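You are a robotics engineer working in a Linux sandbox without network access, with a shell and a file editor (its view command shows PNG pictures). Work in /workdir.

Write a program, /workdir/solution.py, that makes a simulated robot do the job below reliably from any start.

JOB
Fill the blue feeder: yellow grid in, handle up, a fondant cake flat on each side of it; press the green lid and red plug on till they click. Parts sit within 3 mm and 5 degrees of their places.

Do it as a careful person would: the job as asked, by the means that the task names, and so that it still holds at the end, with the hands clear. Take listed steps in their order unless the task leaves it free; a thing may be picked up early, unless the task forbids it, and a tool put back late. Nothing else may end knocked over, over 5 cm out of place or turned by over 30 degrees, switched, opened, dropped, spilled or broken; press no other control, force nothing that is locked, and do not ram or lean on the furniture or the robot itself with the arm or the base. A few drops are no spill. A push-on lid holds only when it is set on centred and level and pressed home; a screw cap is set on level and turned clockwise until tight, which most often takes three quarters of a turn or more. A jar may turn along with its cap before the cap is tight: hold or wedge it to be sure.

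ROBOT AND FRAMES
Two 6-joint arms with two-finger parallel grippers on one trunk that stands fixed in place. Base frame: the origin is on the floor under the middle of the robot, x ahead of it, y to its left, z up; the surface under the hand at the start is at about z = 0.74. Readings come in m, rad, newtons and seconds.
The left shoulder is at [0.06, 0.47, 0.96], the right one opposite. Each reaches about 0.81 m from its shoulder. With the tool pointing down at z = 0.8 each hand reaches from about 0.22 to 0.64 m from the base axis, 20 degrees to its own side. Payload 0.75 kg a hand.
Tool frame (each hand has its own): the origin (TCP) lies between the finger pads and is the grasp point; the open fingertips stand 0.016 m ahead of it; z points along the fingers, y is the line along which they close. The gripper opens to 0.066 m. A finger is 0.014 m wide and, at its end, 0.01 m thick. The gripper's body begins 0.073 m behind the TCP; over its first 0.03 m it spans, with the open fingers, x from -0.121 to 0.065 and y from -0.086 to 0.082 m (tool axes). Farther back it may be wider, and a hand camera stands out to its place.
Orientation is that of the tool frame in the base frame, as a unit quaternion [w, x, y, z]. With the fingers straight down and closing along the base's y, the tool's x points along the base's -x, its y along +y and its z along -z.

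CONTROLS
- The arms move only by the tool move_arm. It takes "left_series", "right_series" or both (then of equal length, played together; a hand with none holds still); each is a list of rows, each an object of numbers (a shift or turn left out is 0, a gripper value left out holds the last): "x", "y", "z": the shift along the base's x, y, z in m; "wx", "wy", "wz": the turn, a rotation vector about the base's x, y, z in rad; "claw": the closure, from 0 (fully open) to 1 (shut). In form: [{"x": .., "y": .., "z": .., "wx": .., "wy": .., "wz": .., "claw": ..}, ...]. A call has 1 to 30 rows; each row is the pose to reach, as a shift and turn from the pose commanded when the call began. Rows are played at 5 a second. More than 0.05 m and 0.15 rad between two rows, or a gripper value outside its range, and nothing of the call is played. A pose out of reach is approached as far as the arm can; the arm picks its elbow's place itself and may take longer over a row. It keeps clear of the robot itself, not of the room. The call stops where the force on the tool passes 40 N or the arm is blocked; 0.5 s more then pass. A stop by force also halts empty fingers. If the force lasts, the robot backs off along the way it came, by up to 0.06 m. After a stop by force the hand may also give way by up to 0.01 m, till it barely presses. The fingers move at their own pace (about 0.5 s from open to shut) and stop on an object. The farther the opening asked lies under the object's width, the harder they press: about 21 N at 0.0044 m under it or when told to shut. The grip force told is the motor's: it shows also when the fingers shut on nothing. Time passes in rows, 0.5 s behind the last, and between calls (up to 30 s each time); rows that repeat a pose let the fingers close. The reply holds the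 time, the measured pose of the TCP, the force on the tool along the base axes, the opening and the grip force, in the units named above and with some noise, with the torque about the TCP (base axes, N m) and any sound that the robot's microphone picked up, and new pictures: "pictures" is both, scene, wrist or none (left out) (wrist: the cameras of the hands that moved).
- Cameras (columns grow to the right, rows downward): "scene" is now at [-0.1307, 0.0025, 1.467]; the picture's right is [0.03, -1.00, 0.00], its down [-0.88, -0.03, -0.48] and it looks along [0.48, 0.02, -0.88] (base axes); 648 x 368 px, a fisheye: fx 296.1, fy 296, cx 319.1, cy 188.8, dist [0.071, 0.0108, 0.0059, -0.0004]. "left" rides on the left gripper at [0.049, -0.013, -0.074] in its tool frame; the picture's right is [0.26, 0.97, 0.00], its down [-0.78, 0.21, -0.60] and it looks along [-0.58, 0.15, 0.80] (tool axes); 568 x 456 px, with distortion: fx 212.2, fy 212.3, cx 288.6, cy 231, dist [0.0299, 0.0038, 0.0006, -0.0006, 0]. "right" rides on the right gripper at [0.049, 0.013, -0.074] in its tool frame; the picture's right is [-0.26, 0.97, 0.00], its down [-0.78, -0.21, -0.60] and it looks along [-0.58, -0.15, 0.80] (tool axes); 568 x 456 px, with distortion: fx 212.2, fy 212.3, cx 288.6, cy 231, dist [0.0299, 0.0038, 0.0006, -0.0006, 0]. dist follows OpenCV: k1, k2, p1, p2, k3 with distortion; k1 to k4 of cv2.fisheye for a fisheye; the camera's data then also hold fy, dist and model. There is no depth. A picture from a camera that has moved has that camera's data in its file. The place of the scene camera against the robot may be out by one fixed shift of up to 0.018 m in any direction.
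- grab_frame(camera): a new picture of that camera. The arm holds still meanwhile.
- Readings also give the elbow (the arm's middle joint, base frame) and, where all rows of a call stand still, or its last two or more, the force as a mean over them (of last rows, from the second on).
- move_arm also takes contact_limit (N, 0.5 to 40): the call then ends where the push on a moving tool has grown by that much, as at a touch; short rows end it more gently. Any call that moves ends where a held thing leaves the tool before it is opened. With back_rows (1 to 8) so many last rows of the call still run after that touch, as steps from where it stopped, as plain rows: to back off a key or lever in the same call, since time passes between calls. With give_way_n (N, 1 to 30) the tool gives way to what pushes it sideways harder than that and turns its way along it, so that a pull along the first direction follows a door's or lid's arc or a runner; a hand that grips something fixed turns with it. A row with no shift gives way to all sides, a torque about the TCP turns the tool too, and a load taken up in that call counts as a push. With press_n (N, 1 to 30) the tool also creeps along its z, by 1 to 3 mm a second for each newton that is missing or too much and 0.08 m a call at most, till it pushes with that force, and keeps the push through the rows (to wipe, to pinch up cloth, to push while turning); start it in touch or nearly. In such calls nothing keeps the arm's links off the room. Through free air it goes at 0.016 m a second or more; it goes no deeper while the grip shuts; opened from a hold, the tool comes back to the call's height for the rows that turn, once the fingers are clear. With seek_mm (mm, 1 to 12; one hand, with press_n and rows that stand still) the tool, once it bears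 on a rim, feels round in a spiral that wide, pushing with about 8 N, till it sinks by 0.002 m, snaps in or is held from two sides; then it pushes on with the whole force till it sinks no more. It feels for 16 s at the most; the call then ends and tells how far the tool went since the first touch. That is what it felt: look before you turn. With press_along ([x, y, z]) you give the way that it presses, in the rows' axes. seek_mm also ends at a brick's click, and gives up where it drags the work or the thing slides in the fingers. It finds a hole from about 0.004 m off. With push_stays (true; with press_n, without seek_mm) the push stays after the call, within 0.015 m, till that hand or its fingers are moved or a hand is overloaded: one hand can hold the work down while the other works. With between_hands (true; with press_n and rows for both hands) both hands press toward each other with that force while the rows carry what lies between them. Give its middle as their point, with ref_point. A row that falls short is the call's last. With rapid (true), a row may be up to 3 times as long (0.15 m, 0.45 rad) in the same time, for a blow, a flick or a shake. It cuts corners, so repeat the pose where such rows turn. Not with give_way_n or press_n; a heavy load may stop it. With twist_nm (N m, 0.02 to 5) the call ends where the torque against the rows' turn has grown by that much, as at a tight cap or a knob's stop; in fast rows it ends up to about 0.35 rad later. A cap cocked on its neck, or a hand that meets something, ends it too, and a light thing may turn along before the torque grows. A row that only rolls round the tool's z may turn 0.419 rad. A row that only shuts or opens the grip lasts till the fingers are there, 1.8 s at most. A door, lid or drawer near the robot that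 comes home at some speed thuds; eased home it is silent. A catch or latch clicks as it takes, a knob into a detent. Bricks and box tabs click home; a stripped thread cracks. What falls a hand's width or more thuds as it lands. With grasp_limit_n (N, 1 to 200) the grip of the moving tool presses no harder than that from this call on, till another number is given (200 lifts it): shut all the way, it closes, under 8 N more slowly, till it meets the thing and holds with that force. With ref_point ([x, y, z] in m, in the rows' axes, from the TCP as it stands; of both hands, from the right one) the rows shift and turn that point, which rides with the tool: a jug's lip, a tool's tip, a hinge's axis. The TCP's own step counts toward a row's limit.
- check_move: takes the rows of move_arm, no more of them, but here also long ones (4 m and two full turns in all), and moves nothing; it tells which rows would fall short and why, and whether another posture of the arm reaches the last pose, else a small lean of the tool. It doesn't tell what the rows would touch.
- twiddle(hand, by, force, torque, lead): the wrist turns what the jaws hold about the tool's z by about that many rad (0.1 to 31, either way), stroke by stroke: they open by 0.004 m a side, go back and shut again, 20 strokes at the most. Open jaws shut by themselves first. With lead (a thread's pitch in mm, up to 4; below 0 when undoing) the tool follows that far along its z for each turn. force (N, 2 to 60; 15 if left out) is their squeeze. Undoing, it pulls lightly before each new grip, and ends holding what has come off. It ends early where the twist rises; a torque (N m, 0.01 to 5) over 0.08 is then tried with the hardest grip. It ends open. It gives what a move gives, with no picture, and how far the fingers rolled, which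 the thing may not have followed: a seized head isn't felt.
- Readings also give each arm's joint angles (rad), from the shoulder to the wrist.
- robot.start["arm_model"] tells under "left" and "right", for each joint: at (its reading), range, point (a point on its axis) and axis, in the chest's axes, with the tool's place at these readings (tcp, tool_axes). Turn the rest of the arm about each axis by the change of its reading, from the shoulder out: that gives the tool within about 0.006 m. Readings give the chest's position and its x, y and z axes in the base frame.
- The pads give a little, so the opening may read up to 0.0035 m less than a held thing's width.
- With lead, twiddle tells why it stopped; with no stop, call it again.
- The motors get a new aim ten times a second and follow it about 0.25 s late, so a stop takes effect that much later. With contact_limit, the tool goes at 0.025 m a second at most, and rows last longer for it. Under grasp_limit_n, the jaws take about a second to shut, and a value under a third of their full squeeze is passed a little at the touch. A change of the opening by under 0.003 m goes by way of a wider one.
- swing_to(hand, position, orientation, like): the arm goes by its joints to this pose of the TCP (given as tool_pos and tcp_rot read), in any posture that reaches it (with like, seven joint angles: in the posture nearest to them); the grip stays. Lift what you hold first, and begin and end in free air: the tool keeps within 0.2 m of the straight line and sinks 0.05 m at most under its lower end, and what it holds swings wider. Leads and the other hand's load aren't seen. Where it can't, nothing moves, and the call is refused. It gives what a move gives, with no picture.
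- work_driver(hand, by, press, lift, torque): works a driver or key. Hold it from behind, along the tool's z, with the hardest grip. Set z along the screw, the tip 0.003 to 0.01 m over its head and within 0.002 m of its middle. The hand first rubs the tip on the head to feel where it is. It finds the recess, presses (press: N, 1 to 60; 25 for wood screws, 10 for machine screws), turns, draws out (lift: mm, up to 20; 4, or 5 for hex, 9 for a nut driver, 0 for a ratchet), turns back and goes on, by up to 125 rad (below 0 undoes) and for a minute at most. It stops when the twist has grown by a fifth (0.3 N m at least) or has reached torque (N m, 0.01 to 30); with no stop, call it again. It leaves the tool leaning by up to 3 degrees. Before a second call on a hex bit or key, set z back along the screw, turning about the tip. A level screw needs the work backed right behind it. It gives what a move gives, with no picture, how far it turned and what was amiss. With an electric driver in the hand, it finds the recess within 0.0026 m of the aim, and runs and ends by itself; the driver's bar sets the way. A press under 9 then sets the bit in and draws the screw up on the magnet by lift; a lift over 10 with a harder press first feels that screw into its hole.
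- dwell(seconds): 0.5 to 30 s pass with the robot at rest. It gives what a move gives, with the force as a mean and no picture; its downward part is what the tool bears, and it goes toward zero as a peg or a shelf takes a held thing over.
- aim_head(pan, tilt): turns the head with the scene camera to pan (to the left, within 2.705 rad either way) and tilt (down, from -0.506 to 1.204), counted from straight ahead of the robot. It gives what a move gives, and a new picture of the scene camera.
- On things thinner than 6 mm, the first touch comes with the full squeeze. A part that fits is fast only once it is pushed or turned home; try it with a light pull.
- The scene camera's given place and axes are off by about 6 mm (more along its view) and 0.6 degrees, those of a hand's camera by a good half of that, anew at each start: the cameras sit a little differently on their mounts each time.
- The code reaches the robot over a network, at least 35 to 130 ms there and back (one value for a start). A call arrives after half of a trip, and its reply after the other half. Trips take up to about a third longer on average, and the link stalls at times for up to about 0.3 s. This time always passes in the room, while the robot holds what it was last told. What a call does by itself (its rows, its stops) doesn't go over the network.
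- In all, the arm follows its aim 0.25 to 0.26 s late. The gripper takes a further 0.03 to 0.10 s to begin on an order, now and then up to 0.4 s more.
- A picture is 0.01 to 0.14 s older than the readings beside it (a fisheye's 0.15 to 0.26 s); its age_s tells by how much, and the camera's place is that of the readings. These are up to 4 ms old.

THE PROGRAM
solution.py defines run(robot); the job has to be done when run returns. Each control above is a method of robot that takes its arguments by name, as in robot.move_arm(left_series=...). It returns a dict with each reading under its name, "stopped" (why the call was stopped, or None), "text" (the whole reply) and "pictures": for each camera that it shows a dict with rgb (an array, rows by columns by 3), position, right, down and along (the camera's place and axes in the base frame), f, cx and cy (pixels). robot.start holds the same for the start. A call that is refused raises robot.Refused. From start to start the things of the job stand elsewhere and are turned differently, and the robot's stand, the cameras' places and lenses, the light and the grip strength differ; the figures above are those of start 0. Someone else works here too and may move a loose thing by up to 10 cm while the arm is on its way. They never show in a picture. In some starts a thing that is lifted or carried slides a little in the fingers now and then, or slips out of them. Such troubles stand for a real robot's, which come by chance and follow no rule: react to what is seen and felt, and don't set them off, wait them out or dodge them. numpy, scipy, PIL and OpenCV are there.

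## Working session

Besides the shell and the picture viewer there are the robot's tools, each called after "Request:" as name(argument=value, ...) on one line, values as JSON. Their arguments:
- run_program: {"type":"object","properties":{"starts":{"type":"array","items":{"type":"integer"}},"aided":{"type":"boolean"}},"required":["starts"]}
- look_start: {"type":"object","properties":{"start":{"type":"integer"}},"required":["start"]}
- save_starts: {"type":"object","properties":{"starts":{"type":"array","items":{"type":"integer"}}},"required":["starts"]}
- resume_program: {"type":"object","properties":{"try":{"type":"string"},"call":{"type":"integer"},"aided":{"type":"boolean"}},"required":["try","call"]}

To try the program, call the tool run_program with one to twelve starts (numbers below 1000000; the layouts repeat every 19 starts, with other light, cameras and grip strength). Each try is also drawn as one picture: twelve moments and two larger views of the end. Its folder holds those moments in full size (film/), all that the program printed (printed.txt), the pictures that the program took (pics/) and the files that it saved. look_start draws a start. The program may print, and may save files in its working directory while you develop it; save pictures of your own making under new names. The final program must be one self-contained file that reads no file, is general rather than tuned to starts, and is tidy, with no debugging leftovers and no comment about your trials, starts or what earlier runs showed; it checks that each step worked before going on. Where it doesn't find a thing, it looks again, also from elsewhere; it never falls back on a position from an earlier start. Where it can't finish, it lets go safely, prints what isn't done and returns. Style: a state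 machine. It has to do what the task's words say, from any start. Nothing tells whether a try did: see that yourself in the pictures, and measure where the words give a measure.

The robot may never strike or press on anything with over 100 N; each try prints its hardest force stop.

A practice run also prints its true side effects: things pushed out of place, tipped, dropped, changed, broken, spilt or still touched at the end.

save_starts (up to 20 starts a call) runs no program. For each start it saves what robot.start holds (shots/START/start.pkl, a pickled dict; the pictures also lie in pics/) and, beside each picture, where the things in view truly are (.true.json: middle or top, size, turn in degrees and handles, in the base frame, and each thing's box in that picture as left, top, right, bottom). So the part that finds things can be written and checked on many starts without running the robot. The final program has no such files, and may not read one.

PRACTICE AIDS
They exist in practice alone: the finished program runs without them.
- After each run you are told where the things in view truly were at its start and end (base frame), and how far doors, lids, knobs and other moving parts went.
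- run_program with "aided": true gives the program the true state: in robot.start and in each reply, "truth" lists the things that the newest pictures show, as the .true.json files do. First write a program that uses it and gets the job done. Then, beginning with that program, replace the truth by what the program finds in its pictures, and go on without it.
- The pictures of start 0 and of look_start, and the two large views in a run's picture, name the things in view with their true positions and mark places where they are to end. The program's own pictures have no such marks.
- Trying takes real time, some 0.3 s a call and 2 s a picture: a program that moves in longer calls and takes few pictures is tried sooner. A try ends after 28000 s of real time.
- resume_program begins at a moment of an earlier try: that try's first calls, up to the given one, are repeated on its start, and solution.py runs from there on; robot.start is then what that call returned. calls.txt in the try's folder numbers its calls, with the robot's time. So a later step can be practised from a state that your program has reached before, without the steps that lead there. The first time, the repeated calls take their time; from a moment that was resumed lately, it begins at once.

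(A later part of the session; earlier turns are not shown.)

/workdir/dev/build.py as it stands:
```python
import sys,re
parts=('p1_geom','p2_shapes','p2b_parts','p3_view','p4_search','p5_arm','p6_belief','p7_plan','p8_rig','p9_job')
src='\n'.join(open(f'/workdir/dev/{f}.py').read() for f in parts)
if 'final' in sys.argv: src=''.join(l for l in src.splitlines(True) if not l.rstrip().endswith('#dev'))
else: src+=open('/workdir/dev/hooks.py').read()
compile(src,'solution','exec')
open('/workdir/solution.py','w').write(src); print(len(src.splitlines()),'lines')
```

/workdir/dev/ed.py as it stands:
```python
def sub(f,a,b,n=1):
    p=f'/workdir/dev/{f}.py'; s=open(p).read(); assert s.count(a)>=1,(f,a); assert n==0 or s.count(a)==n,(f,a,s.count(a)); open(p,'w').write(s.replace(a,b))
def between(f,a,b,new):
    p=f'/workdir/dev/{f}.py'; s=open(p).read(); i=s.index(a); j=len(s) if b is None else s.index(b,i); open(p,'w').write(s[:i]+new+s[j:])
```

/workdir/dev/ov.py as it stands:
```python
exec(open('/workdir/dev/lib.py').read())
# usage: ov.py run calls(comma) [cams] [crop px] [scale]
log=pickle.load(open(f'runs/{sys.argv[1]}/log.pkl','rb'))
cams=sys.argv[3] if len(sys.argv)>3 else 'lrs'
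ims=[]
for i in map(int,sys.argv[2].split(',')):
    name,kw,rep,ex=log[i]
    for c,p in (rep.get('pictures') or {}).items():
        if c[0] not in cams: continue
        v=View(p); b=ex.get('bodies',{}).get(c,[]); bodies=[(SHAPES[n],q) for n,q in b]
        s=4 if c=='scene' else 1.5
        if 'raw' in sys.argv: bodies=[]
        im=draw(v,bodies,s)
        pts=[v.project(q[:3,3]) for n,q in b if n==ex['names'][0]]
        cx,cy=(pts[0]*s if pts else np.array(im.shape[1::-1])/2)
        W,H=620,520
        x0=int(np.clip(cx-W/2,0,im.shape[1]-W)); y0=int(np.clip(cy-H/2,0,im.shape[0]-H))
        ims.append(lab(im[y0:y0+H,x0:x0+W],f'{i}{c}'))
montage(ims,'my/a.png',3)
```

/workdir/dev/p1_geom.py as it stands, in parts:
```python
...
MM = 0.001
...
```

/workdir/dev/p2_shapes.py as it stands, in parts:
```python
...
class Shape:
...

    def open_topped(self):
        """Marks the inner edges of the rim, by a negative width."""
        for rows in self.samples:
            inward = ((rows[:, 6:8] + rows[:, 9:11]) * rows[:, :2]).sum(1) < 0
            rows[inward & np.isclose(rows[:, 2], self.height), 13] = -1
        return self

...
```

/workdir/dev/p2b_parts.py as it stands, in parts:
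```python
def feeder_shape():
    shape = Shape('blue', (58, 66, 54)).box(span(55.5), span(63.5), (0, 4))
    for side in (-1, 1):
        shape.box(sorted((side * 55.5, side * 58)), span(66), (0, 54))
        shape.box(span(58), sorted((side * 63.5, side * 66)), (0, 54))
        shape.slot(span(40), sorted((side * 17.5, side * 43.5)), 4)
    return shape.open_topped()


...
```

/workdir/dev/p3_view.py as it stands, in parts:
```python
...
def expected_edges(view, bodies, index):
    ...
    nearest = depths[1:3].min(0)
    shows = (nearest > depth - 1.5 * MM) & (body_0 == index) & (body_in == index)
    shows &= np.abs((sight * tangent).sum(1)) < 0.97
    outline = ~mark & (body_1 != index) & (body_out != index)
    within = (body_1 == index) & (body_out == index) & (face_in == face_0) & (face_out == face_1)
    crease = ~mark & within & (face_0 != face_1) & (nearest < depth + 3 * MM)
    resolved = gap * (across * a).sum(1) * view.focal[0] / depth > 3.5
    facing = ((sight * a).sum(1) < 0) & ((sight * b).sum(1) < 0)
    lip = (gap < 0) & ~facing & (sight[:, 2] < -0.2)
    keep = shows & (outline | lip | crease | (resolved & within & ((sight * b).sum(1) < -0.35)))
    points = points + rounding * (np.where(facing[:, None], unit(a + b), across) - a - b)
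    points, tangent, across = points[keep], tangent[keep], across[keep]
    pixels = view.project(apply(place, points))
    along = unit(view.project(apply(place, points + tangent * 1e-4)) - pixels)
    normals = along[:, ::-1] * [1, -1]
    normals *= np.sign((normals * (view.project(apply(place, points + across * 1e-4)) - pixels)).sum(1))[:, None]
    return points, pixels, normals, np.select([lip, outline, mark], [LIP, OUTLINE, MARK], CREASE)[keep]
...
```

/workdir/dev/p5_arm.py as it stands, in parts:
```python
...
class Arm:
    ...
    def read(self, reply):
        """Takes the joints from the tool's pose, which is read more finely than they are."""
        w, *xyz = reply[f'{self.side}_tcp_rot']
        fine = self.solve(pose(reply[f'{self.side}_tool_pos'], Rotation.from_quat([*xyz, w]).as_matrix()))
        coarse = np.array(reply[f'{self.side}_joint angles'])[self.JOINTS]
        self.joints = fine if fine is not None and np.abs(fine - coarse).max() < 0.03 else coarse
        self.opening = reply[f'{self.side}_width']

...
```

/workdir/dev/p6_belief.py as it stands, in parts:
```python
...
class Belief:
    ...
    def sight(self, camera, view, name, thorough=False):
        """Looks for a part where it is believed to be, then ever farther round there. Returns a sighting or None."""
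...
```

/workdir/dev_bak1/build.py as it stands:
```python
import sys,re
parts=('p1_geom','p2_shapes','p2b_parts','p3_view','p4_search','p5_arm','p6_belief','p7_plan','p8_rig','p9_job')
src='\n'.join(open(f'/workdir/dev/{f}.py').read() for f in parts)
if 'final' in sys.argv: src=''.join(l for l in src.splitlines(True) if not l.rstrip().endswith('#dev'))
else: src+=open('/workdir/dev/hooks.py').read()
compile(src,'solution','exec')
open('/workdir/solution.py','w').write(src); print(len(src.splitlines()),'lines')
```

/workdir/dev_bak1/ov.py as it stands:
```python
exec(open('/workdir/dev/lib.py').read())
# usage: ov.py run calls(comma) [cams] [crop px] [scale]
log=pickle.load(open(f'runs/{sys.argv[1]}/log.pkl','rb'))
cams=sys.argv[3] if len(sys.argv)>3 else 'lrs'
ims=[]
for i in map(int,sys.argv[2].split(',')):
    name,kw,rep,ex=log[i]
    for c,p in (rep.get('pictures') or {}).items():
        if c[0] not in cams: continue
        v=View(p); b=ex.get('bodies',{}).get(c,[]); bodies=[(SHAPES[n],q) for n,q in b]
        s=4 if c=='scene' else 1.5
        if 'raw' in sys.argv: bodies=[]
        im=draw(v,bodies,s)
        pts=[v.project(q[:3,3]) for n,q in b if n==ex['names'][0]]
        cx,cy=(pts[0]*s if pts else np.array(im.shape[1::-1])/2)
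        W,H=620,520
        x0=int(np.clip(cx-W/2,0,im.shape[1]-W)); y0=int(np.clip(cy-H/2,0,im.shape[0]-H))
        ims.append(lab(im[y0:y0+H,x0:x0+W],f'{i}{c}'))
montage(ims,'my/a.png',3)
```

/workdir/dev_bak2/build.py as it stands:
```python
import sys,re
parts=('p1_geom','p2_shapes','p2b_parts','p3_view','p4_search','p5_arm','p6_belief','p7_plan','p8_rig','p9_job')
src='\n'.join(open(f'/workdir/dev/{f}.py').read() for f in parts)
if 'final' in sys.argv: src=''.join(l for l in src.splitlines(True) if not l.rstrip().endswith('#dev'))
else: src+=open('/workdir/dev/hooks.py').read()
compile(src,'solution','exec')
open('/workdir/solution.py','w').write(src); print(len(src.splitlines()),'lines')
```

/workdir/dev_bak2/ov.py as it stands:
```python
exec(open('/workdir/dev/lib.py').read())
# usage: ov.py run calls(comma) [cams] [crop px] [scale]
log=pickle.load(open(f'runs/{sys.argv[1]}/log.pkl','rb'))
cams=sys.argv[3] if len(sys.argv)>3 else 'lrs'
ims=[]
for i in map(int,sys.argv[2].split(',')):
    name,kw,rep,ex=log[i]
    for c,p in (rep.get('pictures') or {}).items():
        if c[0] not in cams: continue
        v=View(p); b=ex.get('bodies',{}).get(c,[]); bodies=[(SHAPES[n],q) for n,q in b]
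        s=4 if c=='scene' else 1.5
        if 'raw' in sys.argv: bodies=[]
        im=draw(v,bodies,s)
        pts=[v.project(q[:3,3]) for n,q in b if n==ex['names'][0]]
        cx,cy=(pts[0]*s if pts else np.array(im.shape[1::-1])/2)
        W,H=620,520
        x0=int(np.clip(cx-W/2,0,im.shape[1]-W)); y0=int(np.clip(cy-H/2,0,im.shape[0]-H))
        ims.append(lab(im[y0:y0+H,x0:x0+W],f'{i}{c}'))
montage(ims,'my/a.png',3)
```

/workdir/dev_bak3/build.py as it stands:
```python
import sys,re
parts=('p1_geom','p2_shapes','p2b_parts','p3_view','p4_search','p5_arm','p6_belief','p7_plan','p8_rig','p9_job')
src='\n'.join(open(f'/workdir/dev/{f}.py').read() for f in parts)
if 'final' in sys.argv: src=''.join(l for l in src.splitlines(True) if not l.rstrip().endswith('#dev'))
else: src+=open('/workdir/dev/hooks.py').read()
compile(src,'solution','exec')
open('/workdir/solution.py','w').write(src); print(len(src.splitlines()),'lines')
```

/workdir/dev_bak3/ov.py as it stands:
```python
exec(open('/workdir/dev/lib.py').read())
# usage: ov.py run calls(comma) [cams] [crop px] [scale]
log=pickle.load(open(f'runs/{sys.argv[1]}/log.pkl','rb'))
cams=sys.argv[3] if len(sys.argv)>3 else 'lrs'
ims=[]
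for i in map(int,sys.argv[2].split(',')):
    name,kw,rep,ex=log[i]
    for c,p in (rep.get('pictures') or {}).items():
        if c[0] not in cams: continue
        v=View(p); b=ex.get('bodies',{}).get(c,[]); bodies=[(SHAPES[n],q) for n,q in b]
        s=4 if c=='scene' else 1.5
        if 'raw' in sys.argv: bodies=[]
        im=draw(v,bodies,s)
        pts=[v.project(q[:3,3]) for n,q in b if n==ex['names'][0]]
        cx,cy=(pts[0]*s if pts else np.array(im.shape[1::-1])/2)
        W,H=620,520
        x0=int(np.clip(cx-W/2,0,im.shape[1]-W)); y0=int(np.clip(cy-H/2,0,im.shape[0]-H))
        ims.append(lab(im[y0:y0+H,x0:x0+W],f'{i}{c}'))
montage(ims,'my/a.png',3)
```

```bash
cd /workdir && time python3 dev/t6.py $(seq 0 18) 2>&1 | tail -45
```

```text
0: | feed 0.83 20mm -1d | lid 0.96 21mm -0d | grid 0.78 21mm -0d | firs 0.89 23mm -0d | seco 0.71 25mm -1d | plug 0.92 20mm 0d 
    l:feed 0.86/84/2 l:grid 0.94/80/6 l:firs 0.89/41/1 l:seco 0.84/135/1 r:feed 0.74/199/15 r:lid 0.98/270/6 r:grid 0.88/59/2 r:plug 0.92/77/1  10.3s
1: | feed 0.78 21mm -1d | lid 0.94 20mm -1d | grid 0.78 19mm 0d | firs 0.87 21mm -0d | seco 0.84 20mm 1d | plug 0.92 19mm 0d 
    l:feed 0.82/349/5 l:lid 0.60/79/2 l:grid 0.97/204/2 l:firs 0.75/138/1 l:seco 0.62/92/2 r:feed 0.95/371/2 r:lid 0.94/272/9 r:grid 0.86/83/2 r:plug 0.92/72/0  8.7s
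2: | feed 0.76 15mm -0d | lid 0.89 16mm 0d | grid 0.74 14mm -0d | firs 0.80 12mm 0d | second cake MISSING | plug MISSING 
    l:feed 0.86/265/5 l:lid 0.95/134/3 l:grid 0.94/155/2 l:firs 0.84/124/4 r:feed 0.82/119/1 r:lid 0.87/251/4 r:firs 0.78/88/2  7.3s
3: | feed 0.77 9mm 1d | lid 0.93 9mm -0d | grid 0.61 10mm -0d | firs 0.87 9mm -0d | seco 0.71 9mm -1d | plug 0.93 9mm 0d 
    l:feed 0.92/246/3 l:lid 0.81/44/1 l:grid 0.96/159/1 l:firs 0.78/138/4 l:seco 0.79/133/2 r:feed 0.90/324/1 r:lid 0.97/193/7 r:grid 0.95/181/7 r:firs 0.83/61/3 r:plug 0.92/70/0  8.0s
4: | feed 0.82 2mm 1d | lid 0.95 2mm 1d | grid 0.88 6mm -1d | firs 0.86 7mm 1d | seco 0.84 9mm 1d | plug 0.93 4mm 0d 
    l:feed 0.66/229/1 l:lid 0.85/126/2 l:grid 0.89/193/2 l:firs 0.89/142/4 l:seco 0.68/125/1 r:feed 0.77/246/3 r:lid 0.97/230/3 r:seco 0.62/27/5 r:plug 0.92/73/1  9.2s
5: | feed 0.81 22mm -1d | lid 0.96 20mm -1d | grid 0.77 23mm -1d | firs 0.87 28mm -0d | seco 0.86 27mm -1d | plug 0.92 22mm 0d 
    l:feed 0.74/202/4 l:grid 0.90/92/1 l:firs 0.73/106/2 l:seco 0.88/95/1 r:feed 0.83/250/4 r:lid 0.93/266/2 r:grid 0.83/62/8 r:seco 0.70/29/0 r:plug 0.93/80/1  8.4s
6: | feed 0.70 22mm -0d | lid 0.92 22mm -0d | grid 0.73 20mm -0d | firs 0.92 23mm -1d | seco 0.74 21mm -1d | plug 0.92 21mm 0d 
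    l:feed 0.89/346/6 l:lid 0.86/39/1 l:grid 0.97/185/2 l:firs 0.70/65/2 l:seco 0.85/69/1 r:feed 0.92/317/3 r:lid 0.97/268/19 r:grid 0.94/90/1 r:plug 0.92/70/0  8.5s
7: | feed 0.78 13mm -1d | lid 0.97 9mm -1d | grid 0.81 14mm -1d | firs 0.86 17mm -1d | seco 0.76 15mm -0d | plug 0.92 7mm 0d 
    l:feed 0.66/297/4 l:lid 0.96/181/7 l:grid 0.95/187/2 l:firs 0.90/152/2 l:seco 0.87/115/2 l:plug 0.87/42/0 r:feed 0.71/229/3 r:lid 0.97/257/3 r:plug 0.92/75/1  9.6s
8: | feed 0.81 9mm -0d | lid 0.94 9mm -1d | grid 0.85 10mm 0d | firs 0.86 8mm 1d | second cake MISSING | plug 0.91 10mm 0d 
    l:feed 0.91/130/0 l:lid 0.94/103/3 l:grid 0.95/189/3 l:firs 0.83/128/1 r:feed 0.87/204/2 r:lid 0.97/233/3 r:grid 0.89/47/2 r:plug 0.93/79/1  8.9s
9: | feed 0.84 21mm 1d | lid 0.96 18mm 1d | grid 0.79 21mm 0d | firs 0.84 22mm 1d | seco 0.82 25mm 0d | plug 0.93 20mm 0d 
    l:feed 0.74/214/6 l:lid 0.94/142/9 l:grid 0.92/150/2 l:firs 0.83/144/5 l:seco 0.78/142/2 l:plug 0.89/66/0 r:feed 0.90/144/6 r:lid 0.98/270/6 r:grid 0.73/47/1 r:plug 0.92/75/1  7.8s
10: | feed 0.78 14mm 0d | lid 0.92 11mm -0d | grid 0.85 15mm -1d | firs 0.87 17mm 0d | seco 0.79 15mm -1d | plug 0.79 11mm 0d 
    l:feed 0.91/195/7 l:lid 0.80/26/5 l:grid 0.96/118/4 l:firs 0.74/105/4 l:seco 0.85/123/1 r:feed 0.71/190/5 r:lid 0.94/211/2 r:seco 0.51/95/2 r:plug 0.92/56/1  7.9s
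11: | feed 0.83 9mm -0d | lid 0.88 4mm -2d | grid 0.53 7mm 0d | firs 0.77 11mm -1d | second cake MISSING | plug 0.93 7mm 0d 
    l:feed 0.86/372/1 l:lid 0.78/32/3 l:grid 0.96/150/3 l:firs 0.86/70/3 r:feed 0.85/273/3 r:lid 0.91/181/1 r:grid 0.93/112/3 r:plug 0.92/72/2  8.2s
12: | feed 0.90 20mm 0d | lid 0.96 21mm 0d | grid 0.86 19mm 0d | firs 0.85 20mm 0d | seco 0.71 18mm 0d | plug 0.92 20mm 0d 
    l:feed 0.92/65/1 l:grid 0.95/156/4 l:firs 0.85/126/2 l:seco 0.92/61/1 r:feed 0.89/204/2 r:lid 0.96/157/5 r:grid 0.89/127/4 r:firs 0.76/90/0 r:plug 0.92/71/1  7.7s
13: | feed 0.73 15mm -0d | lid 0.95 14mm 0d | grid 0.74 13mm 0d | firs 0.93 13mm -1d | seco 0.69 14mm 1d | plug 0.92 14mm 0d 
    l:feed 0.91/53/1 l:firs 0.87/125/2 l:seco 0.81/133/3 r:feed 0.87/244/4 r:lid 0.96/176/3 r:grid 0.95/133/3 r:firs 0.64/51/0 r:plug 0.92/73/0  7.8s
14: | feed 0.72 20mm -0d | lid 0.95 23mm 0d | grid 0.75 22mm -2d | firs 0.67 25mm 1d | seco 0.63 27mm -0d | plug 0.92 23mm 0d 
    l:feed 0.74/197/6 l:grid 0.94/124/1 l:firs 0.82/123/2 l:seco 0.87/114/1 r:feed 0.90/279/1 r:lid 0.97/276/5 r:grid 0.81/56/8 r:plug 0.92/69/1  9.8s
15: | feed 0.82 16mm 1d | lid 0.97 16mm 0d | grid 0.88 12mm 1d | firs 0.92 12mm 1d | seco 0.61 13mm 2d | plug 0.92 18mm 0d 
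    l:lid 0.89/164/11 l:grid 0.86/179/3 l:firs 0.79/88/1 l:seco 0.66/97/3 r:feed 0.92/347/3 r:lid 0.87/174/6 r:grid 0.90/140/11 r:plug 0.92/56/0  8.1s
16: | feed 0.78 23mm 1d | lid 0.94 22mm -0d | grid 0.81 19mm -0d | firs 0.84 20mm -1d | seco 0.59 20mm 0d | plug 0.93 22mm 0d 
    l:grid 0.95/153/10 l:firs 0.76/72/1 l:seco 0.68/123/2 r:feed 0.77/197/6 r:lid 0.89/259/7 r:grid 0.82/78/6 r:plug 0.91/74/2  9.0s
17: | feed 0.90 24mm 1d | lid 0.93 24mm 1d | grid 0.78 24mm 1d | firs 0.87 22mm -0d | seco 0.77 24mm -3d | plug 0.92 25mm 0d 
    l:feed 0.73/329/9 l:lid 0.98/241/1 l:grid 0.97/179/6 l:firs 0.78/136/4 r:feed 0.81/242/9 r:lid 0.97/226/15 r:grid 0.90/113/10 r:plug 0.92/77/1  10.7s
18: | feed 0.82 3mm 0d | lid 0.93 4mm -0d | grid MISSING | firs 0.91 7mm -0d | seco 0.84 6mm 1d | plug 0.92 3mm 0d 
    l:feed 0.76/267/1 l:firs 0.85/128/1 l:seco 0.92/60/1 r:feed 0.87/179/1 r:lid 0.90/258/2 r:seco 0.72/52/4 r:plug 0.92/73/1  10.9s
real	2m47.899s
user	2m46.732s
sys	0m5.989s
```

```bash
cd /workdir && python3 - <<'EOF'
exec(open('/workdir/dev/ed.py').read())
sub('p2_shapes','''    def open_topped(self):
        """Marks the inner edges of the rim, by a negative width."""''','''    def open_topped(self, wall):
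        """Marks the inner edges of the rim with the wall's thickness, taken negative."""''')
sub('p2_shapes','self.height), 13] = -1','self.height), 13] = -wall * MM')
sub('p2b_parts','shape.open_topped()','shape.open_topped(2.5)')
sub('p3_view','lip = (gap < 0) & ~facing & (sight[:, 2] < -0.2)','lip = ~mark & ~facing & (gap * sight[:, 2] * view.focal[0] / depth > 1)')
EOF
python3 dev/rp.py 016_start22 017_start21; python3 dev/build.py
```

```text
grid 8 rms new/old [0.52 0.56 0.57 0.73] mean [0.43 0.01 0.49 0.23] max [0.93 0.96 0.94 1.13]
cake 20 rms new/old [0.51 0.45 1.02 0.93] mean [ 0.18 -0.28 -0.12 -0.65] max [0.83 0.91 2.36 2.  ]
lid 8 rms new/old [1.23 1.3  0.85 1.45] mean [ 1.19 -0.46  0.7  -0.62] max [1.77 2.18 1.56 2.16]
plug 6 rms new/old [0.59 0.46 0.55 0.44] mean [-0.05  0.3   0.    0.24] max [0.81 0.85 0.85 0.82]
1661 lines
```

Request:
run_program(starts=[34,27,29], aided=true)

```text
start 34: the program ran to its end; ended at 589 s after 351 calls; force stops 0; side effects: none; picture: runs/018_start34/film.png
truly, at the start (base frame, m): fondant feeder middle [0.377, -0.095, 0.767], turned -101.0 degrees; bee grid middle [0.439, 0.058, 0.762], turned -99.0 degrees; fondant cake middle [0.309, 0.18, 0.759], turned -70.0 degrees; fondant cake middle [0.486, 0.186, 0.759], turned -43.0 degrees; feeder lid middle [0.364, -0.249, 0.754], turned -87.0 degrees; vent plug middle [0.367, -0.351, 0.751], turned 56.0 degrees; marker pen middle [0.58, -0.02, 0.749], turned -82.0 degrees; silicone spatula middle [0.61, 0.21, 0.746], turned -86.0 degrees; kitchen scale middle [0.39, -0.485, 0.749], turned -90.0 degrees; kitchen scale tare button middle [0.314, -0.54, 0.759], slid to -0.0 (shut 0.0, open 0.002)
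truly, at the end (base frame, m): fondant feeder middle [0.349, -0.071, 0.767], turned -99.0 degrees; feeder lid middle [0.349, -0.071, 0.8], turned -99.0 degrees; vent plug middle [0.349, -0.071, 0.817], turned 178.0 degrees; kitchen scale tare button middle [0.314, -0.54, 0.759], slid to -0.0 (shut 0.0, open 0.002); kitchen scale middle [0.39, -0.485, 0.749], turned -90.0 degrees; wire bow middle [0.598, 0.55, 0.75], turned -90.0 degrees; bottom wax paper sheet middle [0.662, -0.347, 0.74]; middle wax paper sheet middle [0.663, -0.345, 0.741]; top wax paper sheet middle [0.664, -0.343, 0.741]
truly, parts that move: kitchen scale tare button slides from 0 (shut) to 2 (open) mm: -0 at the start, -0 to -0 on the way, -0 at the end; opened carton front flap turns from 0 (shut) to 150 (open) degrees: -0 at the start, -0 to -0 on the way, -0 at the end; opened carton left flap turns from 0 (shut) to 150 (open) degrees: -0 at the start, -0 to -0 on the way, -0 at the end
lower: the grid has caught on the feeder
lower: the grid has caught on the feeder
lower: the grid has caught on the feeder
lower: the right arm fell short
The feeder is filled and shut.
t 589.0  grid [0.1 0.3 0.6 0.2 -0.2 0.2] TRUE -0.2 1.0 z767 yaw0 feeder [350, -70, 767];  second cake [-0.7 -1.1 0.6 0.4 -0.3 -0.4] TRUE -1.7 -1.4 z766 yaw-1 feeder [350, -70, 767];  first cake [0.5 0.5 0.0 -0.1 -0.2 0.0] TRUE -0.2 1.1 z766 yaw0 feeder [350, -70, 767];  lid [-0.8 -0.1 0.5 -0.4 -0.2 0.5] TRUE 0.0 0.0 z800 yaw0 feeder [350, -70, 767];  plug [-0.2 0.2 -0.7 -0.2 -0.0 -0.0] TRUE 0.0 0.0 z817 yaw-82 feeder [349, -71, 800]

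start 27: the program ran to its end; ended at 330 s after 212 calls; force stops 0; side effects: none; picture: runs/018_start27/film.png
truly, at the start (base frame, m): fondant feeder middle [0.515, 0.052, 0.767], turned -95.0 degrees; bee grid middle [0.49, 0.234, 0.762], turned -89.0 degrees; fondant cake middle [0.624, 0.274, 0.759], turned 81.0 degrees; fondant cake middle [0.536, 0.387, 0.759], turned -176.0 degrees; feeder lid middle [0.501, -0.106, 0.754], turned -88.0 degrees; vent plug middle [0.611, -0.113, 0.751], turned 104.0 degrees; kitchen scale middle [0.49, -0.335, 0.749], turned -90.0 degrees; kitchen scale tare button middle [0.414, -0.39, 0.759], slid to -0.0 (shut 0.0, open 0.002)
truly, at the end (base frame, m): fondant feeder middle [0.527, 0.045, 0.767], turned -100.0 degrees; bee grid middle [0.528, 0.046, 0.766], turned 80.0 degrees; fondant cake middle [0.557, 0.041, 0.766], turned 80.0 degrees; fondant cake middle [0.496, 0.05, 0.766], turned 80.0 degrees; feeder lid middle [0.501, -0.106, 0.754], turned -88.0 degrees; vent plug middle [0.611, -0.113, 0.751], turned 104.0 degrees; kitchen scale middle [0.49, -0.335, 0.749], turned -90.0 degrees; wire bow middle [0.698, 0.7, 0.75], turned -90.0 degrees
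truly, parts that move: kitchen scale tare button slides from 0 (shut) to 2 (open) mm: -0 at the start, -0 to -0 on the way, -0 at the end; opened carton front flap turns from 0 (shut) to 150 (open) degrees: -0 at the start, -0 to -0 on the way, -0 at the end; opened carton left flap turns from 0 (shut) to 150 (open) degrees: -0 at the start, -0 to -0 on the way, -0 at the end
lower_cake: stopped in row 1 (left hand): the held thing left the tool; the commanded pose is now the measured one
reach: the fingers won't come to the second cake
reach: the fingers won't come to the second cake
choose: no hand can take the second cake to its place
choose: no hand can take the second cake to its place
Not done: the second cake is not in its place; the lid is not in its place; the plug is not in its place
t 330.4  grid [0.4 -0.5 1.0 -0.0 -0.4 -0.1] TRUE 0.0 0.0 z767 yaw0 feeder [515, 53, 767];  first cake [-0.4 -0.5 0.3 0.0 -0.2 -0.1] TRUE -1.2 -0.5 z766 yaw0 feeder [515, 53, 767]

start 29: the program ran to its end; ended at 396 s after 215 calls; force stops 0; side effects: none; picture: runs/018_start29/film.png
truly, at the start (base frame, m): fondant feeder middle [0.286, 0.066, 0.767], turned -91.0 degrees; bee grid middle [0.301, 0.238, 0.762], turned -109.0 degrees; fondant cake middle [0.419, 0.182, 0.759], turned 84.0 degrees; fondant cake middle [0.282, 0.355, 0.759], turned -2.0 degrees; feeder lid middle [0.304, -0.076, 0.754], turned -88.0 degrees; vent plug middle [0.223, -0.179, 0.751], turned -79.0 degrees; marker pen middle [0.48, 0.13, 0.749], turned -82.0 degrees; silicone spatula middle [0.51, 0.36, 0.746], turned -86.0 degrees; opened carton front flap middle [0.738, 0.117, 0.985], turned to -0.0 degrees (shut 0.0, open 150.0); top wax paper sheet middle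 [0.564, -0.193, 0.741]; middle wax paper sheet middle [0.563, -0.195, 0.741]; bottom wax paper sheet middle [0.562, -0.197, 0.74]; kitchen scale middle [0.29, -0.335, 0.749], turned -90.0 degrees; opened carton left flap middle [0.768, 0.181, 0.989], turned to -0.0 degrees (shut 0.0, open 150.0); kitchen scale tare button middle [0.214, -0.39, 0.759], slid to -0.0 (shut 0.0, open 0.002)
truly, at the end (base frame, m): fondant feeder middle [0.286, 0.066, 0.767], turned -91.0 degrees; feeder lid middle [0.286, 0.066, 0.8], turned -91.0 degrees; vent plug middle [0.286, 0.066, 0.817], turned 170.0 degrees; marker pen middle [0.48, 0.13, 0.749], turned -82.0 degrees; silicone spatula middle [0.51, 0.36, 0.746], turned -86.0 degrees; opened carton front flap middle [0.738, 0.117, 0.985], turned to -0.0 degrees (shut 0.0, open 150.0); opened carton left flap middle [0.768, 0.181, 0.989], turned to -0.0 degrees (shut 0.0, open 150.0); top wax paper sheet middle [0.564, -0.193, 0.741]; middle wax paper sheet middle [0.563, -0.195, 0.741]; bottom wax paper sheet middle [0.562, -0.197, 0.74]; kitchen scale middle [0.29, -0.335, 0.749], turned -90.0 degrees; opened fondant carton middle [0.838, 0.122, 0.863], turned -87.0 degrees; opened carton right flap middle [0.841, 0.058, 0.989], turned to -0.0 degrees (shut 0.0, open 150.0)
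truly, parts that move: opened carton front flap turns from 0 (shut) to 150 (open) degrees: -0 at the start, -0 to -0 on the way, -0 at the end; opened carton left flap turns from 0 (shut) to 150 (open) degrees: -0 at the start, -0 to -0 on the way, -0 at the end; kitchen scale tare button slides from 0 (shut) to 2 (open) mm: -0 at the start, -0 to -0 on the way, -0 at the end; opened carton right flap turns from 0 (shut) to 150 (open) degrees: -0 at the start, -0 to -0 on the way, -0 at the end
finish: the arms are in each other's way
finish: the arms are in each other's way
finish: the arms are in each other's way
finish: the arms are in each other's way
finish: the arms are in each other's way
finish: the arms are in each other's way
finish: the arms are in each other's way
finish: the arms are in each other's way
finish: the arms are in each other's way
finish: the arms are in each other's way
give_up: the arms are in each other's way
The feeder is filled and shut.
t 395.9  grid [1.4 0.4 0.8 0.2 0.4 -0.1] TRUE 1.0 0.0 z767 yaw0 feeder [286, 66, 767];  first cake [2.2 -0.1 0.7 0.3 0.1 0.2] TRUE 2.5 0.5 z766 yaw1 feeder [286, 66, 767];  second cake [0.8 0.5 0.3 0.0 -0.4 0.1] TRUE 0.4 0.5 z766 yaw1 feeder [286, 66, 767];  lid [0.3 0.8 0.7 -0.2 -0.1 0.0] TRUE 0.0 0.0 z800 yaw0 feeder [286, 66, 767];  plug [0.2 0.2 -0.5 -0.2 0.1 0.0] TRUE 0.0 0.0 z817 yaw81 feeder [286, 66, 800]
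```

```bash
cd /workdir; cut -c1-250 runs/018_start34/trace.txt
```

```text
  0 mount right True
  0 mount left True
  0 == survey 
  4 known ['feeder', 'lid', 'grid', 'first cake', 'second cake', 'plug']
  4 == choose 
  4 plan grid right 12.4 tilt -20
  4 == approach grid
  8    see r:grid 0.98/357/4
  8 == reach grid
 10    see r:grid 0.98/320/3
 17    steer 2.0/26 1.7/24 0.3/21 0.8/16 1.1/11 1.0/10 0.3/4 0.8/-0 [-0.2 -1.1 -0.4 0.8 -0.6 0.0]
 18    see r:grid 0.95/304/1
 18    grip error [-0.4 -1.0 -0.6 1.0 -0.8 0.1]
 18 == grasp grid
 19    width 0.003
 21    see r:grid 0.96/271/0
 21    in hand [1.1 0.1 -1.1 -0.2 -1.2 0.2]
 21 == carry grid
 22    see r:feed 0.62/38/57  s:feed 0.52/150/16
 24    see r:grid 0.97/267/0  r:feed -  s:grid 0.83/116/2  s:feed 0.71/103/1
 24    offset [-0.6 1.5 85.1 -0.4 -0.9 -0.1] in hand [1.1 0.1 -1.2 -0.2 -1.3 0.2] TRUE -0.7 -40.6 z851 yaw-1 feeder [343, -76, 767]
 24 == align grid
 34    steer 2.3/28 1.6/27 0.6/22 2.0/19 1.4/15 1.5/13 0.1/8 0.6/4 1.2/-0 1.9/-1 0.9/0 [-0.3 0.4 0.3 1.1 -1.1 0.4]
 35    see r:grid 0.97/271/0  r:feed -  s:grid 0.62/92/1  s:feed 0.77/90/2
 35    offset [0.2 1.2 56.8 -0.9 -1.2 0.2] in hand [1.1 0.1 -1.2 -0.2 -1.3 0.2] TRUE 0.5 -41.4 z823 yaw0 feeder [343, -76, 767]
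 44    steer 1.7/-0 1.3/-0 1.8/0 3.1/-1 2.9/0 1.9/1 1.5/-0 1.5/0 1.0/0 1.0/0 [-0.6 -0.3 0.3 0.9 -1.0 0.2]
 45    see r:grid 0.97/273/0  r:feed -  s:grid 0.62/94/1  s:feed 0.77/91/1
 45    offset [-0.5 0.8 57.1 -0.8 -1.1 -0.0] in hand [1.1 0.1 -1.2 -0.2 -1.3 0.2] TRUE -0.3 -42.6 z824 yaw0 feeder [343, -76, 767]
 45 == lower grid
 56    steer 1.3/17 0.2/13 0.9/10 2.3/10 4.2/10 3.1/10 2.8/10 1.7/9 0.7/9 9.8/8 1.9/9 2.1/9 [0.6 1.4 8.7 1.9 -0.8 -0.0]
 57    see r:grid 0.97/272/15  r:feed 0.52/36/0  s:grid 0.80/94/1  s:feed 0.54/62/2
 57    offset [1.4 -1.3 48.9 -1.9 -0.1 0.5] in hand [-0.1 0.8 -1.7 -1.1 -3.3 -0.8] TRUE 1.6 -42.3 z816 yaw0 feeder [344, -76, 769]
 57 TROUBLE the grid has caught on the feeder
 57 == recover grid
 59    see r:grid 0.96/261/5
 59 == carry grid
 62    see l:feed 0.34/132/-1  s:feed 0.70/99/4  r:feed -
 64    see r:grid 0.96/262/0  l:grid 0.79/123/21  l:feed 0.34/108/-1  s:grid 0.65/74/1  s:feed 0.75/93/2  r:feed -
 64    offset [-3.8 -0.7 72.0 1.4 1.0 -0.9] in hand [0.3 0.1 -1.8 -0.2 -3.1 0.2] TRUE -4.1 -44.2 z839 yaw-1 feeder [343, -76, 767]
 64 == align grid
 68    steer 0.8/10 0.5/5 1.1/2 0.9/-2 [-0.5 -0.3 -1.7 0.0 -0.2 -0.1]
 69    see r:grid 0.97/274/0  l:grid 0.67/114/1  l:feed 0.28/80/-1  s:grid 0.58/61/0  s:feed 0.76/84/2  r:feed 0.00/0/-1
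 69    offset [-0.3 1.1 55.0 0.0 -0.1 -0.2] in hand [0.3 0.1 -1.8 -0.2 -3.0 0.2] TRUE -1.3 -42.7 z822 yaw0 feeder [343, -76, 767]
 71    steer 1.6/-2 1.5/-2 0.4/-2 [0.2 -0.0 -1.8 0.0 -0.4 -0.2]
 72    see r:grid 0.97/266/0  l:grid 0.70/121/1  l:feed 0.27/85/-1  s:grid 0.64/63/0  s:feed 0.76/86/1  r:feed -
 72    offset [0.2 0.2 54.9 -0.3 -0.2 -0.2] in hand [0.2 0.1 -1.8 -0.2 -3.0 0.2] TRUE -0.2 -43.6 z822 yaw0 feeder [343, -76, 767]
 72 == lower grid
 84    steer 0.5/15 0.2/13 0.2/9 2.8/9 1.7/9 2.5/8 3.5/8 2.9/8 2.9/8 1.0/8 3.1/8 1.5/8 2.3/8 [1.3 0.9 8.0 0.3 -0.6 -0.1]
 85    see r:grid 0.97/271/4  l:grid 0.86/147/2  l:feed 0.25/87/-1  s:grid 0.84/73/0  s:feed 0.73/102/2  r:feed 0.42/36/-1
 85    offset [1.5 -1.6 47.7 -1.6 0.0 -0.1] in hand [-0.2 0.7 -2.0 -0.9 -3.6 -0.5] TRUE 1.0 -44.4 z816 yaw0 feeder [343, -76, 768]
 85 TROUBLE the grid has caught on the feeder
 85 == recover grid
 87    see r:grid 0.94/253/4
 87 == carry grid
 89    see l:feed 0.27/95/-1  s:feed 0.77/117/1  r:feed -
 91    see r:grid 0.96/262/0  l:grid 0.73/119/2  l:feed 0.27/99/-1  s:grid 0.76/96/1  s:feed 0.80/109/1  r:feed -
 91    offset [-2.8 1.9 75.4 0.2 0.3 -0.5] in hand [-0.0 0.1 -2.1 -0.2 -3.4 0.2] TRUE -3.2 -41.9 z844 yaw-1 feeder [343, -76, 767]
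 91 == align grid
 96    steer 3.1/11 1.0/10 0.6/6 1.4/3 0.7/-2 [-0.5 0.1 -1.7 0.0 0.2 0.1]
 97    see r:grid 0.96/267/0  l:grid 0.79/129/6  l:feed 0.24/65/-1  s:grid 0.69/82/1  s:feed 0.81/94/2  r:feed -
 97    offset [0.5 0.3 55.4 0.5 0.0 -0.3] in hand [0.0 0.1 -2.1 -0.2 -3.5 0.2] TRUE -0.9 -43.6 z824 yaw0 feeder [343, -76, 767]
 97 == lower grid
107    steer 0.8/15 0.9/13 1.7/9 1.1/8 5.0/8 4.7/8 3.3/8 2.0/8 0.9/8 1.2/8 6.1/7 [4.1 1.0 7.5 0.8 0.0 -0.2]
108    see r:grid 0.97/270/5  l:grid 0.86/122/2  l:feed 0.29/91/-1  s:grid 0.69/85/0  s:feed 0.56/70/5  r:feed 0.32/57/-1
108    offset [1.5 -4.8 47.2 -0.8 0.3 0.3] in hand [-0.5 0.7 -2.5 -0.9 -4.6 -0.6] TRUE -0.7 -45.5 z816 yaw0 feeder [345, -76, 771]
108 TROUBLE the grid has caught on the feeder
108 == recover grid
110    see r:grid 0.96/254/4
110 == carry grid
111    see l:feed 0.27/101/-1  s:feed 0.73/113/1  r:feed -
113    see r:grid 0.95/260/0  l:grid 0.82/124/3  l:feed 0.25/98/-1  s:grid 0.83/104/0  s:feed 0.81/118/0  r:feed -
113    offset [-2.6 -0.8 75.4 -0.2 0.7 0.4] in hand [-0.3 0.1 -2.5 -0.2 -4.5 0.1] TRUE -3.9 -44.0 z844 yaw-1 feeder [343, -76, 767]
113 == align grid
119    steer 3.9/18 2.1/18 1.5/16 0.9/12 2.4/7 0.7/4 0.5/-0 [-0.2 0.2 -0.3 0.4 -0.0 -0.2]
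120    see r:grid 0.97/267/0  l:grid 0.87/143/3  l:feed 0.27/87/-1  s:grid 0.71/86/0  s:feed 0.81/96/2  r:feed 0.00/0/-1
120    offset [0.1 0.8 56.2 0.4 -0.5 -0.6] in hand [-0.3 0.1 -2.5 -0.2 -4.4 0.2] TRUE -0.9 -43.6 z825 yaw-1 feeder [343, -76, 767]
120 == lower grid
131    steer 1.4/16 2.3/12 0.6/10 1.9/9 3.5/7 2.8/7 1.3/8 2.7/7 2.2/7 2.5/7 2.4/7 2.9/7 [1.6 1.3 6.9 0.7 -0.7 -0.0]
132    see r:grid 0.97/268/5  l:grid 0.88/101/0  l:feed 0.31/101/-1  s:grid 0.77/82/0  s:feed 0.65/84/2  r:feed 0.45/44/-1
132    offset [1.4 -2.0 46.8 -1.5 0.3 0.0] in hand [-1.0 0.5 -2.8 -0.8 -5.4 -0.4] TRUE 0.2 -44.4 z815 yaw0 feeder [344, -76, 768]
133 TROUBLE the right arm fell short
133 == recover grid
135    see r:grid 0.96/255/8
135 == set_down grid
144    steer 1.4/20 1.2/16 1.3/14 0.8/8 0.4/4 0.5/0 [-0.4 -0.7 0.1 -0.1 0.2 0.1]
146 == choose grid
146 plan grid left 13.3 tilt -20
146 == approach grid
152    see l:grid 0.97/347/4
152 == reach grid
154    see l:grid 0.98/325/0
161    steer 1.9/28 0.6/25 0.4/22 0.4/18 0.8/14 1.1/10 0.4/5 0.3/0 [-0.0 -0.4 0.4 -0.6 -0.6 0.1]
162    see l:grid 0.97/322/0
162    grip error [0.7 -0.0 0.4 -0.4 -0.8 0.2]
162 == grasp grid
163    width 0.0031
165    see l:grid 0.97/284/1
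165    in hand [0.1 -0.3 0.2 0.3 -0.2 -0.3]
165 == carry grid
169    see r:feed 0.31/182/-1  s:feed 0.50/142/-1  l:feed 0.29/61/-1  r!:feed 0.90/385/100  s!:feed 0.84/284/20  l!:feed 0.89/126/2
171    see l:grid 0.96/250/0  r:grid 0.93/119/3  r:feed 0.91/276/1  s:grid 0.67/97/1  s:feed 0.93/117/1  l:feed -
171    offset [-1.0 2.6 70.7 0.0 -0.2 -0.8] in hand [0.1 -0.3 0.3 0.4 -0.1 -0.2] TRUE -0.5 3.0 z836 yaw0 feeder [349, -71, 767]
171 == align grid
180    steer 3.9/14 1.2/15 0.9/10 0.1/7 0.8/3 1.2/-1 2.0/1 1.0/1 1.0/1 0.7/1 [0.2 0.0 1.0 0.4 0.2 0.5]
181    see l:grid 0.95/256/0  r:grid 0.94/144/0  r:feed 0.91/237/1  s:grid 0.54/88/1  s:feed 0.93/107/1  l:feed -
181    offset [0.1 -0.2 57.9 0.3 -0.3 0.5] in hand [0.0 -0.3 0.3 0.4 -0.1 -0.1] TRUE 0.0 0.0 z823 yaw1 feeder [349, -71, 767]
181 == lower grid
187    steer 0.7/18 0.9/14 1.8/9 1.1/6 0.5/2 3.6/-4 0.7/-2 [0.5 -0.0 -2.3 0.1 0.1 0.1]
188    see l:grid 0.73/214/0  r:grid 0.93/91/1  r:feed 0.82/261/2  s:grid 0.40/59/-1  s:feed 0.92/131/3  l:feed 0.80/130/1
188    offset [-0.9 -0.9 39.2 0.3 -0.1 -0.0] in hand [0.0 -0.3 0.2 0.2 -0.3 -0.2] TRUE -0.8 -1.1 z805 yaw0 feeder [349, -71, 767]
190    see l:grid 0.90/216/0  r:grid 0.89/55/1  r:feed 0.85/253/1  s:grid 0.59/26/0  s:feed 0.92/155/1  l:feed 0.77/144/1
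190    offset [0.0 0.4 0.8 0.1 0.2 0.2] in hand [-0.0 -0.2 0.1 0.3 -0.6 -0.3] TRUE -0.2 1.0 z767 yaw0 feeder [350, -70, 767]
190 == release grid
192 == check grid
193    see r:feed 0.84/270/1  r:grid 0.93/84/1  s:feed 0.89/150/1  s:grid 0.59/46/3  l:feed 0.83/192/1  l:grid 0.88/274/0
193 FINAL offset grid [0.1 0.3 0.6 0.2 -0.2 0.2] TRUE -0.2 1.0 z767 yaw0 feeder [350, -70, 767]
193 == choose grid
193 plan second cake left 1.5 tilt 15
193 == approach second cake
197    see l:seco 0.81/96/3
197 == reach second cake
199    see l:seco 0.67/88/2
204    steer 1.8/17 0.7/13 0.1/10 0.7/5 1.7/-1 0.7/-1 [-1.0 -0.1 -0.9 -0.4 -0.5 -0.3]
205    see l:seco 0.63/82/1
205    grip error [-0.4 0.3 -0.7 -0.5 -0.8 -0.2]
205 == grasp second cake
206    width 0.0418
208    see l:seco 0.74/87/2
208    in hand [0.4 -0.2 -0.5 0.5 1.2 -0.3]
208 == carry second cake
210    see r:feed 0.97/249/3  s:feed 0.85/178/1  l:feed 0.81/23/-1
212    see l:seco 0.82/78/0  r:seco 0.90/63/3  r:feed 0.98/245/1  s:seco 0.86/68/0  s:feed 0.90/158/1  l:feed 0.87/146/4
212    offset [-0.7 5.1 68.8 2.0 0.2 -0.5] in hand [0.3 -0.5 -0.6 0.6 1.2 -0.3] TRUE -0.7 4.8 z834 yaw-1 feeder [350, -70, 767]
212 == align second cake
219    steer 0.4/11 0.8/11 1.0/11 0.2/6 0.3/3 0.4/1 [-0.4 -0.4 1.1 -0.0 -0.2 0.0]
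220    see l:seco 0.76/81/1  r:seco 0.92/68/1  r:feed 0.97/236/1  s:seco 0.83/56/0  s:feed 0.95/144/1  l:feed 0.83/136/2
220    offset [-0.5 0.2 55.2 -0.0 -0.0 -0.0] in hand [0.4 -0.6 -0.7 0.8 1.3 -0.3] TRUE -0.9 -0.3 z820 yaw0 feeder [350, -70, 767]
220 == lower_cake second cake
231    steer 0.5/31 0.8/27 0.1/23 0.4/20 0.8/16 0.3/10 0.9/7 1.2/2 1.9/-1 1.7/-0 1.2/-1 0.8/-1 [-0.5 -0.2 -0.6 -0.3 -0.1 0.1]
232    see l:seco 0.77/82/1  r:seco 0.61/46/2  r:feed 0.97/228/1  s:seco 0.75/27/0  s:feed 0.89/124/1  l:feed 0.86/137/4
232    offset [-0.4 0.4 23.6 -0.3 0.1 0.1] in hand [0.4 -0.6 -0.7 0.8 1.2 -0.3] TRUE -1.1 0.7 z789 yaw0 feeder [350, -70, 767]
232    tips 3.1 off 0.59
232 == release second cake
234 == check second cake
235    see r:feed 0.97/238/1  r:seco 0.90/53/1  s:feed 0.82/169/1  s:seco 0.87/44/1  l:feed 0.75/137/1  l:seco 0.84/53/1
235 FINAL offset second cake [-0.7 -1.1 0.6 0.4 -0.3 -0.4] TRUE -1.7 -1.4 z766 yaw-1 feeder [350, -70, 767]
235 == choose second cake
235 plan first cake left 5.0 tilt -20
235 == approach first cake
238    see l:firs 0.91/88/8
238 == reach first cake
240    see l:firs 0.72/62/1
244    steer 1.6/15 0.9/9 0.6/5 0.4/2 0.6/0 [0.3 -0.8 0.3 -0.5 -0.4 0.1]
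245    see l:firs 0.81/69/0
245    grip error [0.3 -0.7 -0.1 -0.5 -0.4 0.2]
245 == grasp first cake
246    width 0.0416
248    see l:firs 0.81/67/0
248    in hand [1.6 -0.1 -0.1 0.1 0.6 0.0]
248 == carry first cake
250    see r:feed 0.78/262/1  s:feed 0.87/199/1  l:feed 0.92/65/0
253    see l:firs 0.71/61/0  r:firs 0.70/78/2  r:feed 0.77/221/3  s:firs 0.76/90/1  s:feed 0.86/138/0  l:feed 0.74/85/3
253    offset [2.8 -0.1 63.7 2.2 -3.0 0.2] in hand [1.3 0.0 -0.1 -0.2 0.1 0.0] TRUE 1.1 -0.7 z829 yaw0 feeder [350, -70, 767]
253 == align first cake
257    steer 0.7/6 1.0/0 0.5/3 0.3/-1 [0.2 -0.4 -1.4 -0.2 -0.8 -0.1]
258    see l:firs 0.73/62/0  r:firs 0.79/71/2  r:feed 0.82/216/1  s:firs 0.73/85/0  s:feed 0.88/139/0  l:feed 0.71/90/1
258    offset [0.2 0.1 52.8 -0.4 0.3 -0.1] in hand [1.4 0.0 -0.1 -0.3 0.3 -0.1] TRUE -0.2 1.1 z818 yaw0 feeder [350, -70, 767]
258 == lower_cake first cake
269    steer 0.2/28 0.2/27 1.1/27 1.3/25 0.5/21 1.3/17 1.0/13 1.9/10 0.9/4 1.1/1 2.2/1 0.4/0 [-0.1 -0.5 0.4 -1.0 -0.5 0.1]
270    see l:firs 0.86/72/1  r:firs 0.45/53/-1  r:feed 0.82/221/0  s:firs 0.86/37/2  s:feed 0.88/151/0  l:feed 0.81/114/1
270    offset [-0.1 0.3 24.5 -0.7 0.9 0.2] in hand [1.4 0.0 -0.1 -0.3 0.5 -0.1] TRUE -0.2 1.1 z790 yaw0 feeder [350, -70, 767]
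270    tips 3.6 off 0.35
270 == release first cake
272 == check first cake
273    see r:feed 0.81/250/0  r:firs 0.90/55/1  s:feed 0.85/178/1  s:firs 0.91/65/1  l:feed 0.88/215/0  l:firs 0.73/68/2
273 FINAL offset first cake [0.5 0.5 0.0 -0.1 -0.2 0.0] TRUE -0.2 1.1 z766 yaw0 feeder [350, -70, 767]
273 == choose first cake
273 plan lid right 0.0 tilt 0
273 == approach lid
277    see r:lid 0.93/235/3
277 == reach lid
279    see r:lid 0.92/196/0
283    steer 0.8/10 0.4/6 0.7/3 0.6/0 [-0.6 0.8 0.1 -0.0 0.3 -0.2]
284    see r:lid 0.97/186/1
284    grip error [-0.6 0.5 -0.1 -0.0 0.3 -0.1]
284 == grasp lid
285    width 0.0368
287    see r:lid 0.85/159/0
287    in hand [-0.2 -0.0 -0.4 0.2 -0.0 -0.3]
287 == carry lid
291    see l:feed 0.93/225/2  s:feed 0.78/126/1  r:feed 0.83/25/-1
293    see r:lid 0.87/155/0  l:lid 0.78/160/2  l:feed 0.89/103/1  s:lid 0.85/142/1  s:feed 0.77/67/0  r:feed -
293    offset [-0.5 -0.2 29.5 -0.1 1.0 0.4] in hand [-0.2 -0.1 -0.4 0.2 -0.0 -0.4] TRUE -1.0 -0.2 z828 yaw0 feeder [350, -70, 767]
293 == align lid
297    steer 0.8/15 0.3/11 1.0/6 0.5/3 0.4/-0 [0.3 -0.1 -0.3 -0.8 0.2 -0.0]
298    see r:lid 0.88/151/0  l:lid 0.78/180/0  l:feed 0.70/87/9  s:lid 0.87/139/1  s:feed 0.82/51/0  r:feed -
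298    offset [-0.3 -0.3 14.6 0.2 0.8 -0.1] in hand [-0.3 -0.1 -0.4 0.2 -0.0 -0.4] TRUE 0.2 -1.0 z813 yaw-1 feeder [350, -70, 767]
298 == lower lid
302    steer 0.6/13 0.6/10 0.4/6 1.2/2 0.4/1 [-0.2 0.2 1.5 -0.2 0.2 0.1]
303    see r:lid 0.84/157/0  l:lid 0.89/211/1  l:feed 0.84/54/0  s:lid 0.86/128/1  s:feed 0.90/43/0  r:feed -
303    offset [0.3 0.5 2.3 -0.2 -0.1 0.4] in hand [-0.4 -0.1 -0.4 0.1 -0.4 -0.5] TRUE 0.0 0.0 z801 yaw0 feeder [350, -70, 767]
303 == press lid
304    TEXT heard: snap
304    press 16 [-4.1, -5.6, 21.8] [0.3533, -0.0695, 0.8123] [1.6 2.1 5.9 1.2 -0.5 -0.6]
305    eased [0.7, 2.5, -3.0] [0.3531, -0.0694, 0.8123]
305 == release lid
307 == check lid
308    see l:feed 0.84/55/0  l:lid 0.95/292/1  s:feed 0.89/41/0  s:lid 0.93/191/2  r:feed -  r:lid 0.84/180/1
308 FINAL offset lid [-0.8 -0.1 0.5 -0.4 -0.2 0.5] TRUE 0.0 0.0 z800 yaw0 feeder [350, -70, 767]
308 == choose lid
308 plan plug right 0.0 tilt 0
308 == approach plug
311    see r:plug 0.89/68/2
311 == reach plug
313    see r:plug 0.88/70/1
318    steer 1.0/8 0.4/5 1.1/0 0.4/0 [-0.2 -0.5 0.4 0.1 -0.0 -0.3]
319    see r:plug 0.82/58/0
319    grip error [-0.2 -0.9 0.2 0.0 -0.1 -0.3]
319 == grasp plug
320    width 0.0288
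322    see r:plug 0.83/63/1
322    in hand [0.3 -0.0 -0.2 -0.1 1.2 0.0]
322 == carry plug
325    see l:lid 0.96/314/6  s:lid 0.95/226/2  r:lid -
328    see r:plug 0.79/59/2  l:plug 0.89/63/0  l:lid 0.89/287/2  s:plug 0.67/27/0  s:lid 0.87/162/2  r:lid 0.92/121/10
328    offset [0.4 -2.5 28.5 -2.1 -0.2 0.0] in hand [0.3 -0.0 -0.6 0.0 -0.1 0.0] TRUE 1.5 -2.8 z846 yaw-82 feeder [350, -70, 800]
328 == align plug
336    steer 1.2/10 0.7/6 1.9/3 2.0/2 2.4/-0 1.5/-0 1.8/-0 0.6/-0 [-0.1 0.4 -0.3 0.7 -0.3 0.1]
337    see r:plug 0.78/59/0  l:plug 0.80/54/0  l:lid 0.87/243/1  s:plug 0.71/40/0  s:lid 0.90/143/1  r:lid 0.94/102/2
337    offset [-0.5 -0.0 14.6 0.1 0.8 0.0] in hand [0.3 -0.0 -0.6 0.2 -0.3 0.0] TRUE 0.2 -1.0 z832 yaw-82 feeder [350, -70, 800]
337 == lower plug
341    steer 0.7/13 0.4/9 0.3/5 1.2/-1 0.3/-1 [-0.2 0.0 -0.9 0.6 -0.2 -0.0]
342    see r:plug 0.80/60/0  l:plug 0.77/41/0  l:lid 0.82/202/1  s:plug 0.50/25/-1  s:lid 0.93/124/1  r:lid 0.94/107/1
342    offset [-0.4 0.1 0.4 -0.1 1.2 0.0] in hand [0.2 -0.1 -0.6 0.4 -0.7 0.0] TRUE 0.0 0.0 z818 yaw-82 feeder [349, -71, 800]
342 == press plug
343    TEXT heard: snap
343    press 10 [-2.2, -3.4, 12.0] [0.3483, -0.0686, 0.8331] [-0.4 -1.1 -1.1 0.0 0.1 -0.1]
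344    eased [1.7, 2.4, -2.1] [0.3482, -0.0685, 0.8331]
344 == release plug
346 == check plug
347    see l:lid 0.89/222/0  l:plug 0.85/53/0  s:lid 0.95/189/2  s:plug 0.70/48/0  r:lid 0.95/118/1  r:plug 0.85/50/2
347 FINAL offset plug [-0.2 0.2 -0.7 -0.2 -0.0 -0.0] TRUE 0.0 0.0 z817 yaw-82 feeder [349, -71, 800]
347 == choose plug
347 == finish plug
```

```bash
cd /workdir && python3 dev/ov.py 018_start34 22,24,62 lrs
```

```text
(no output)
```

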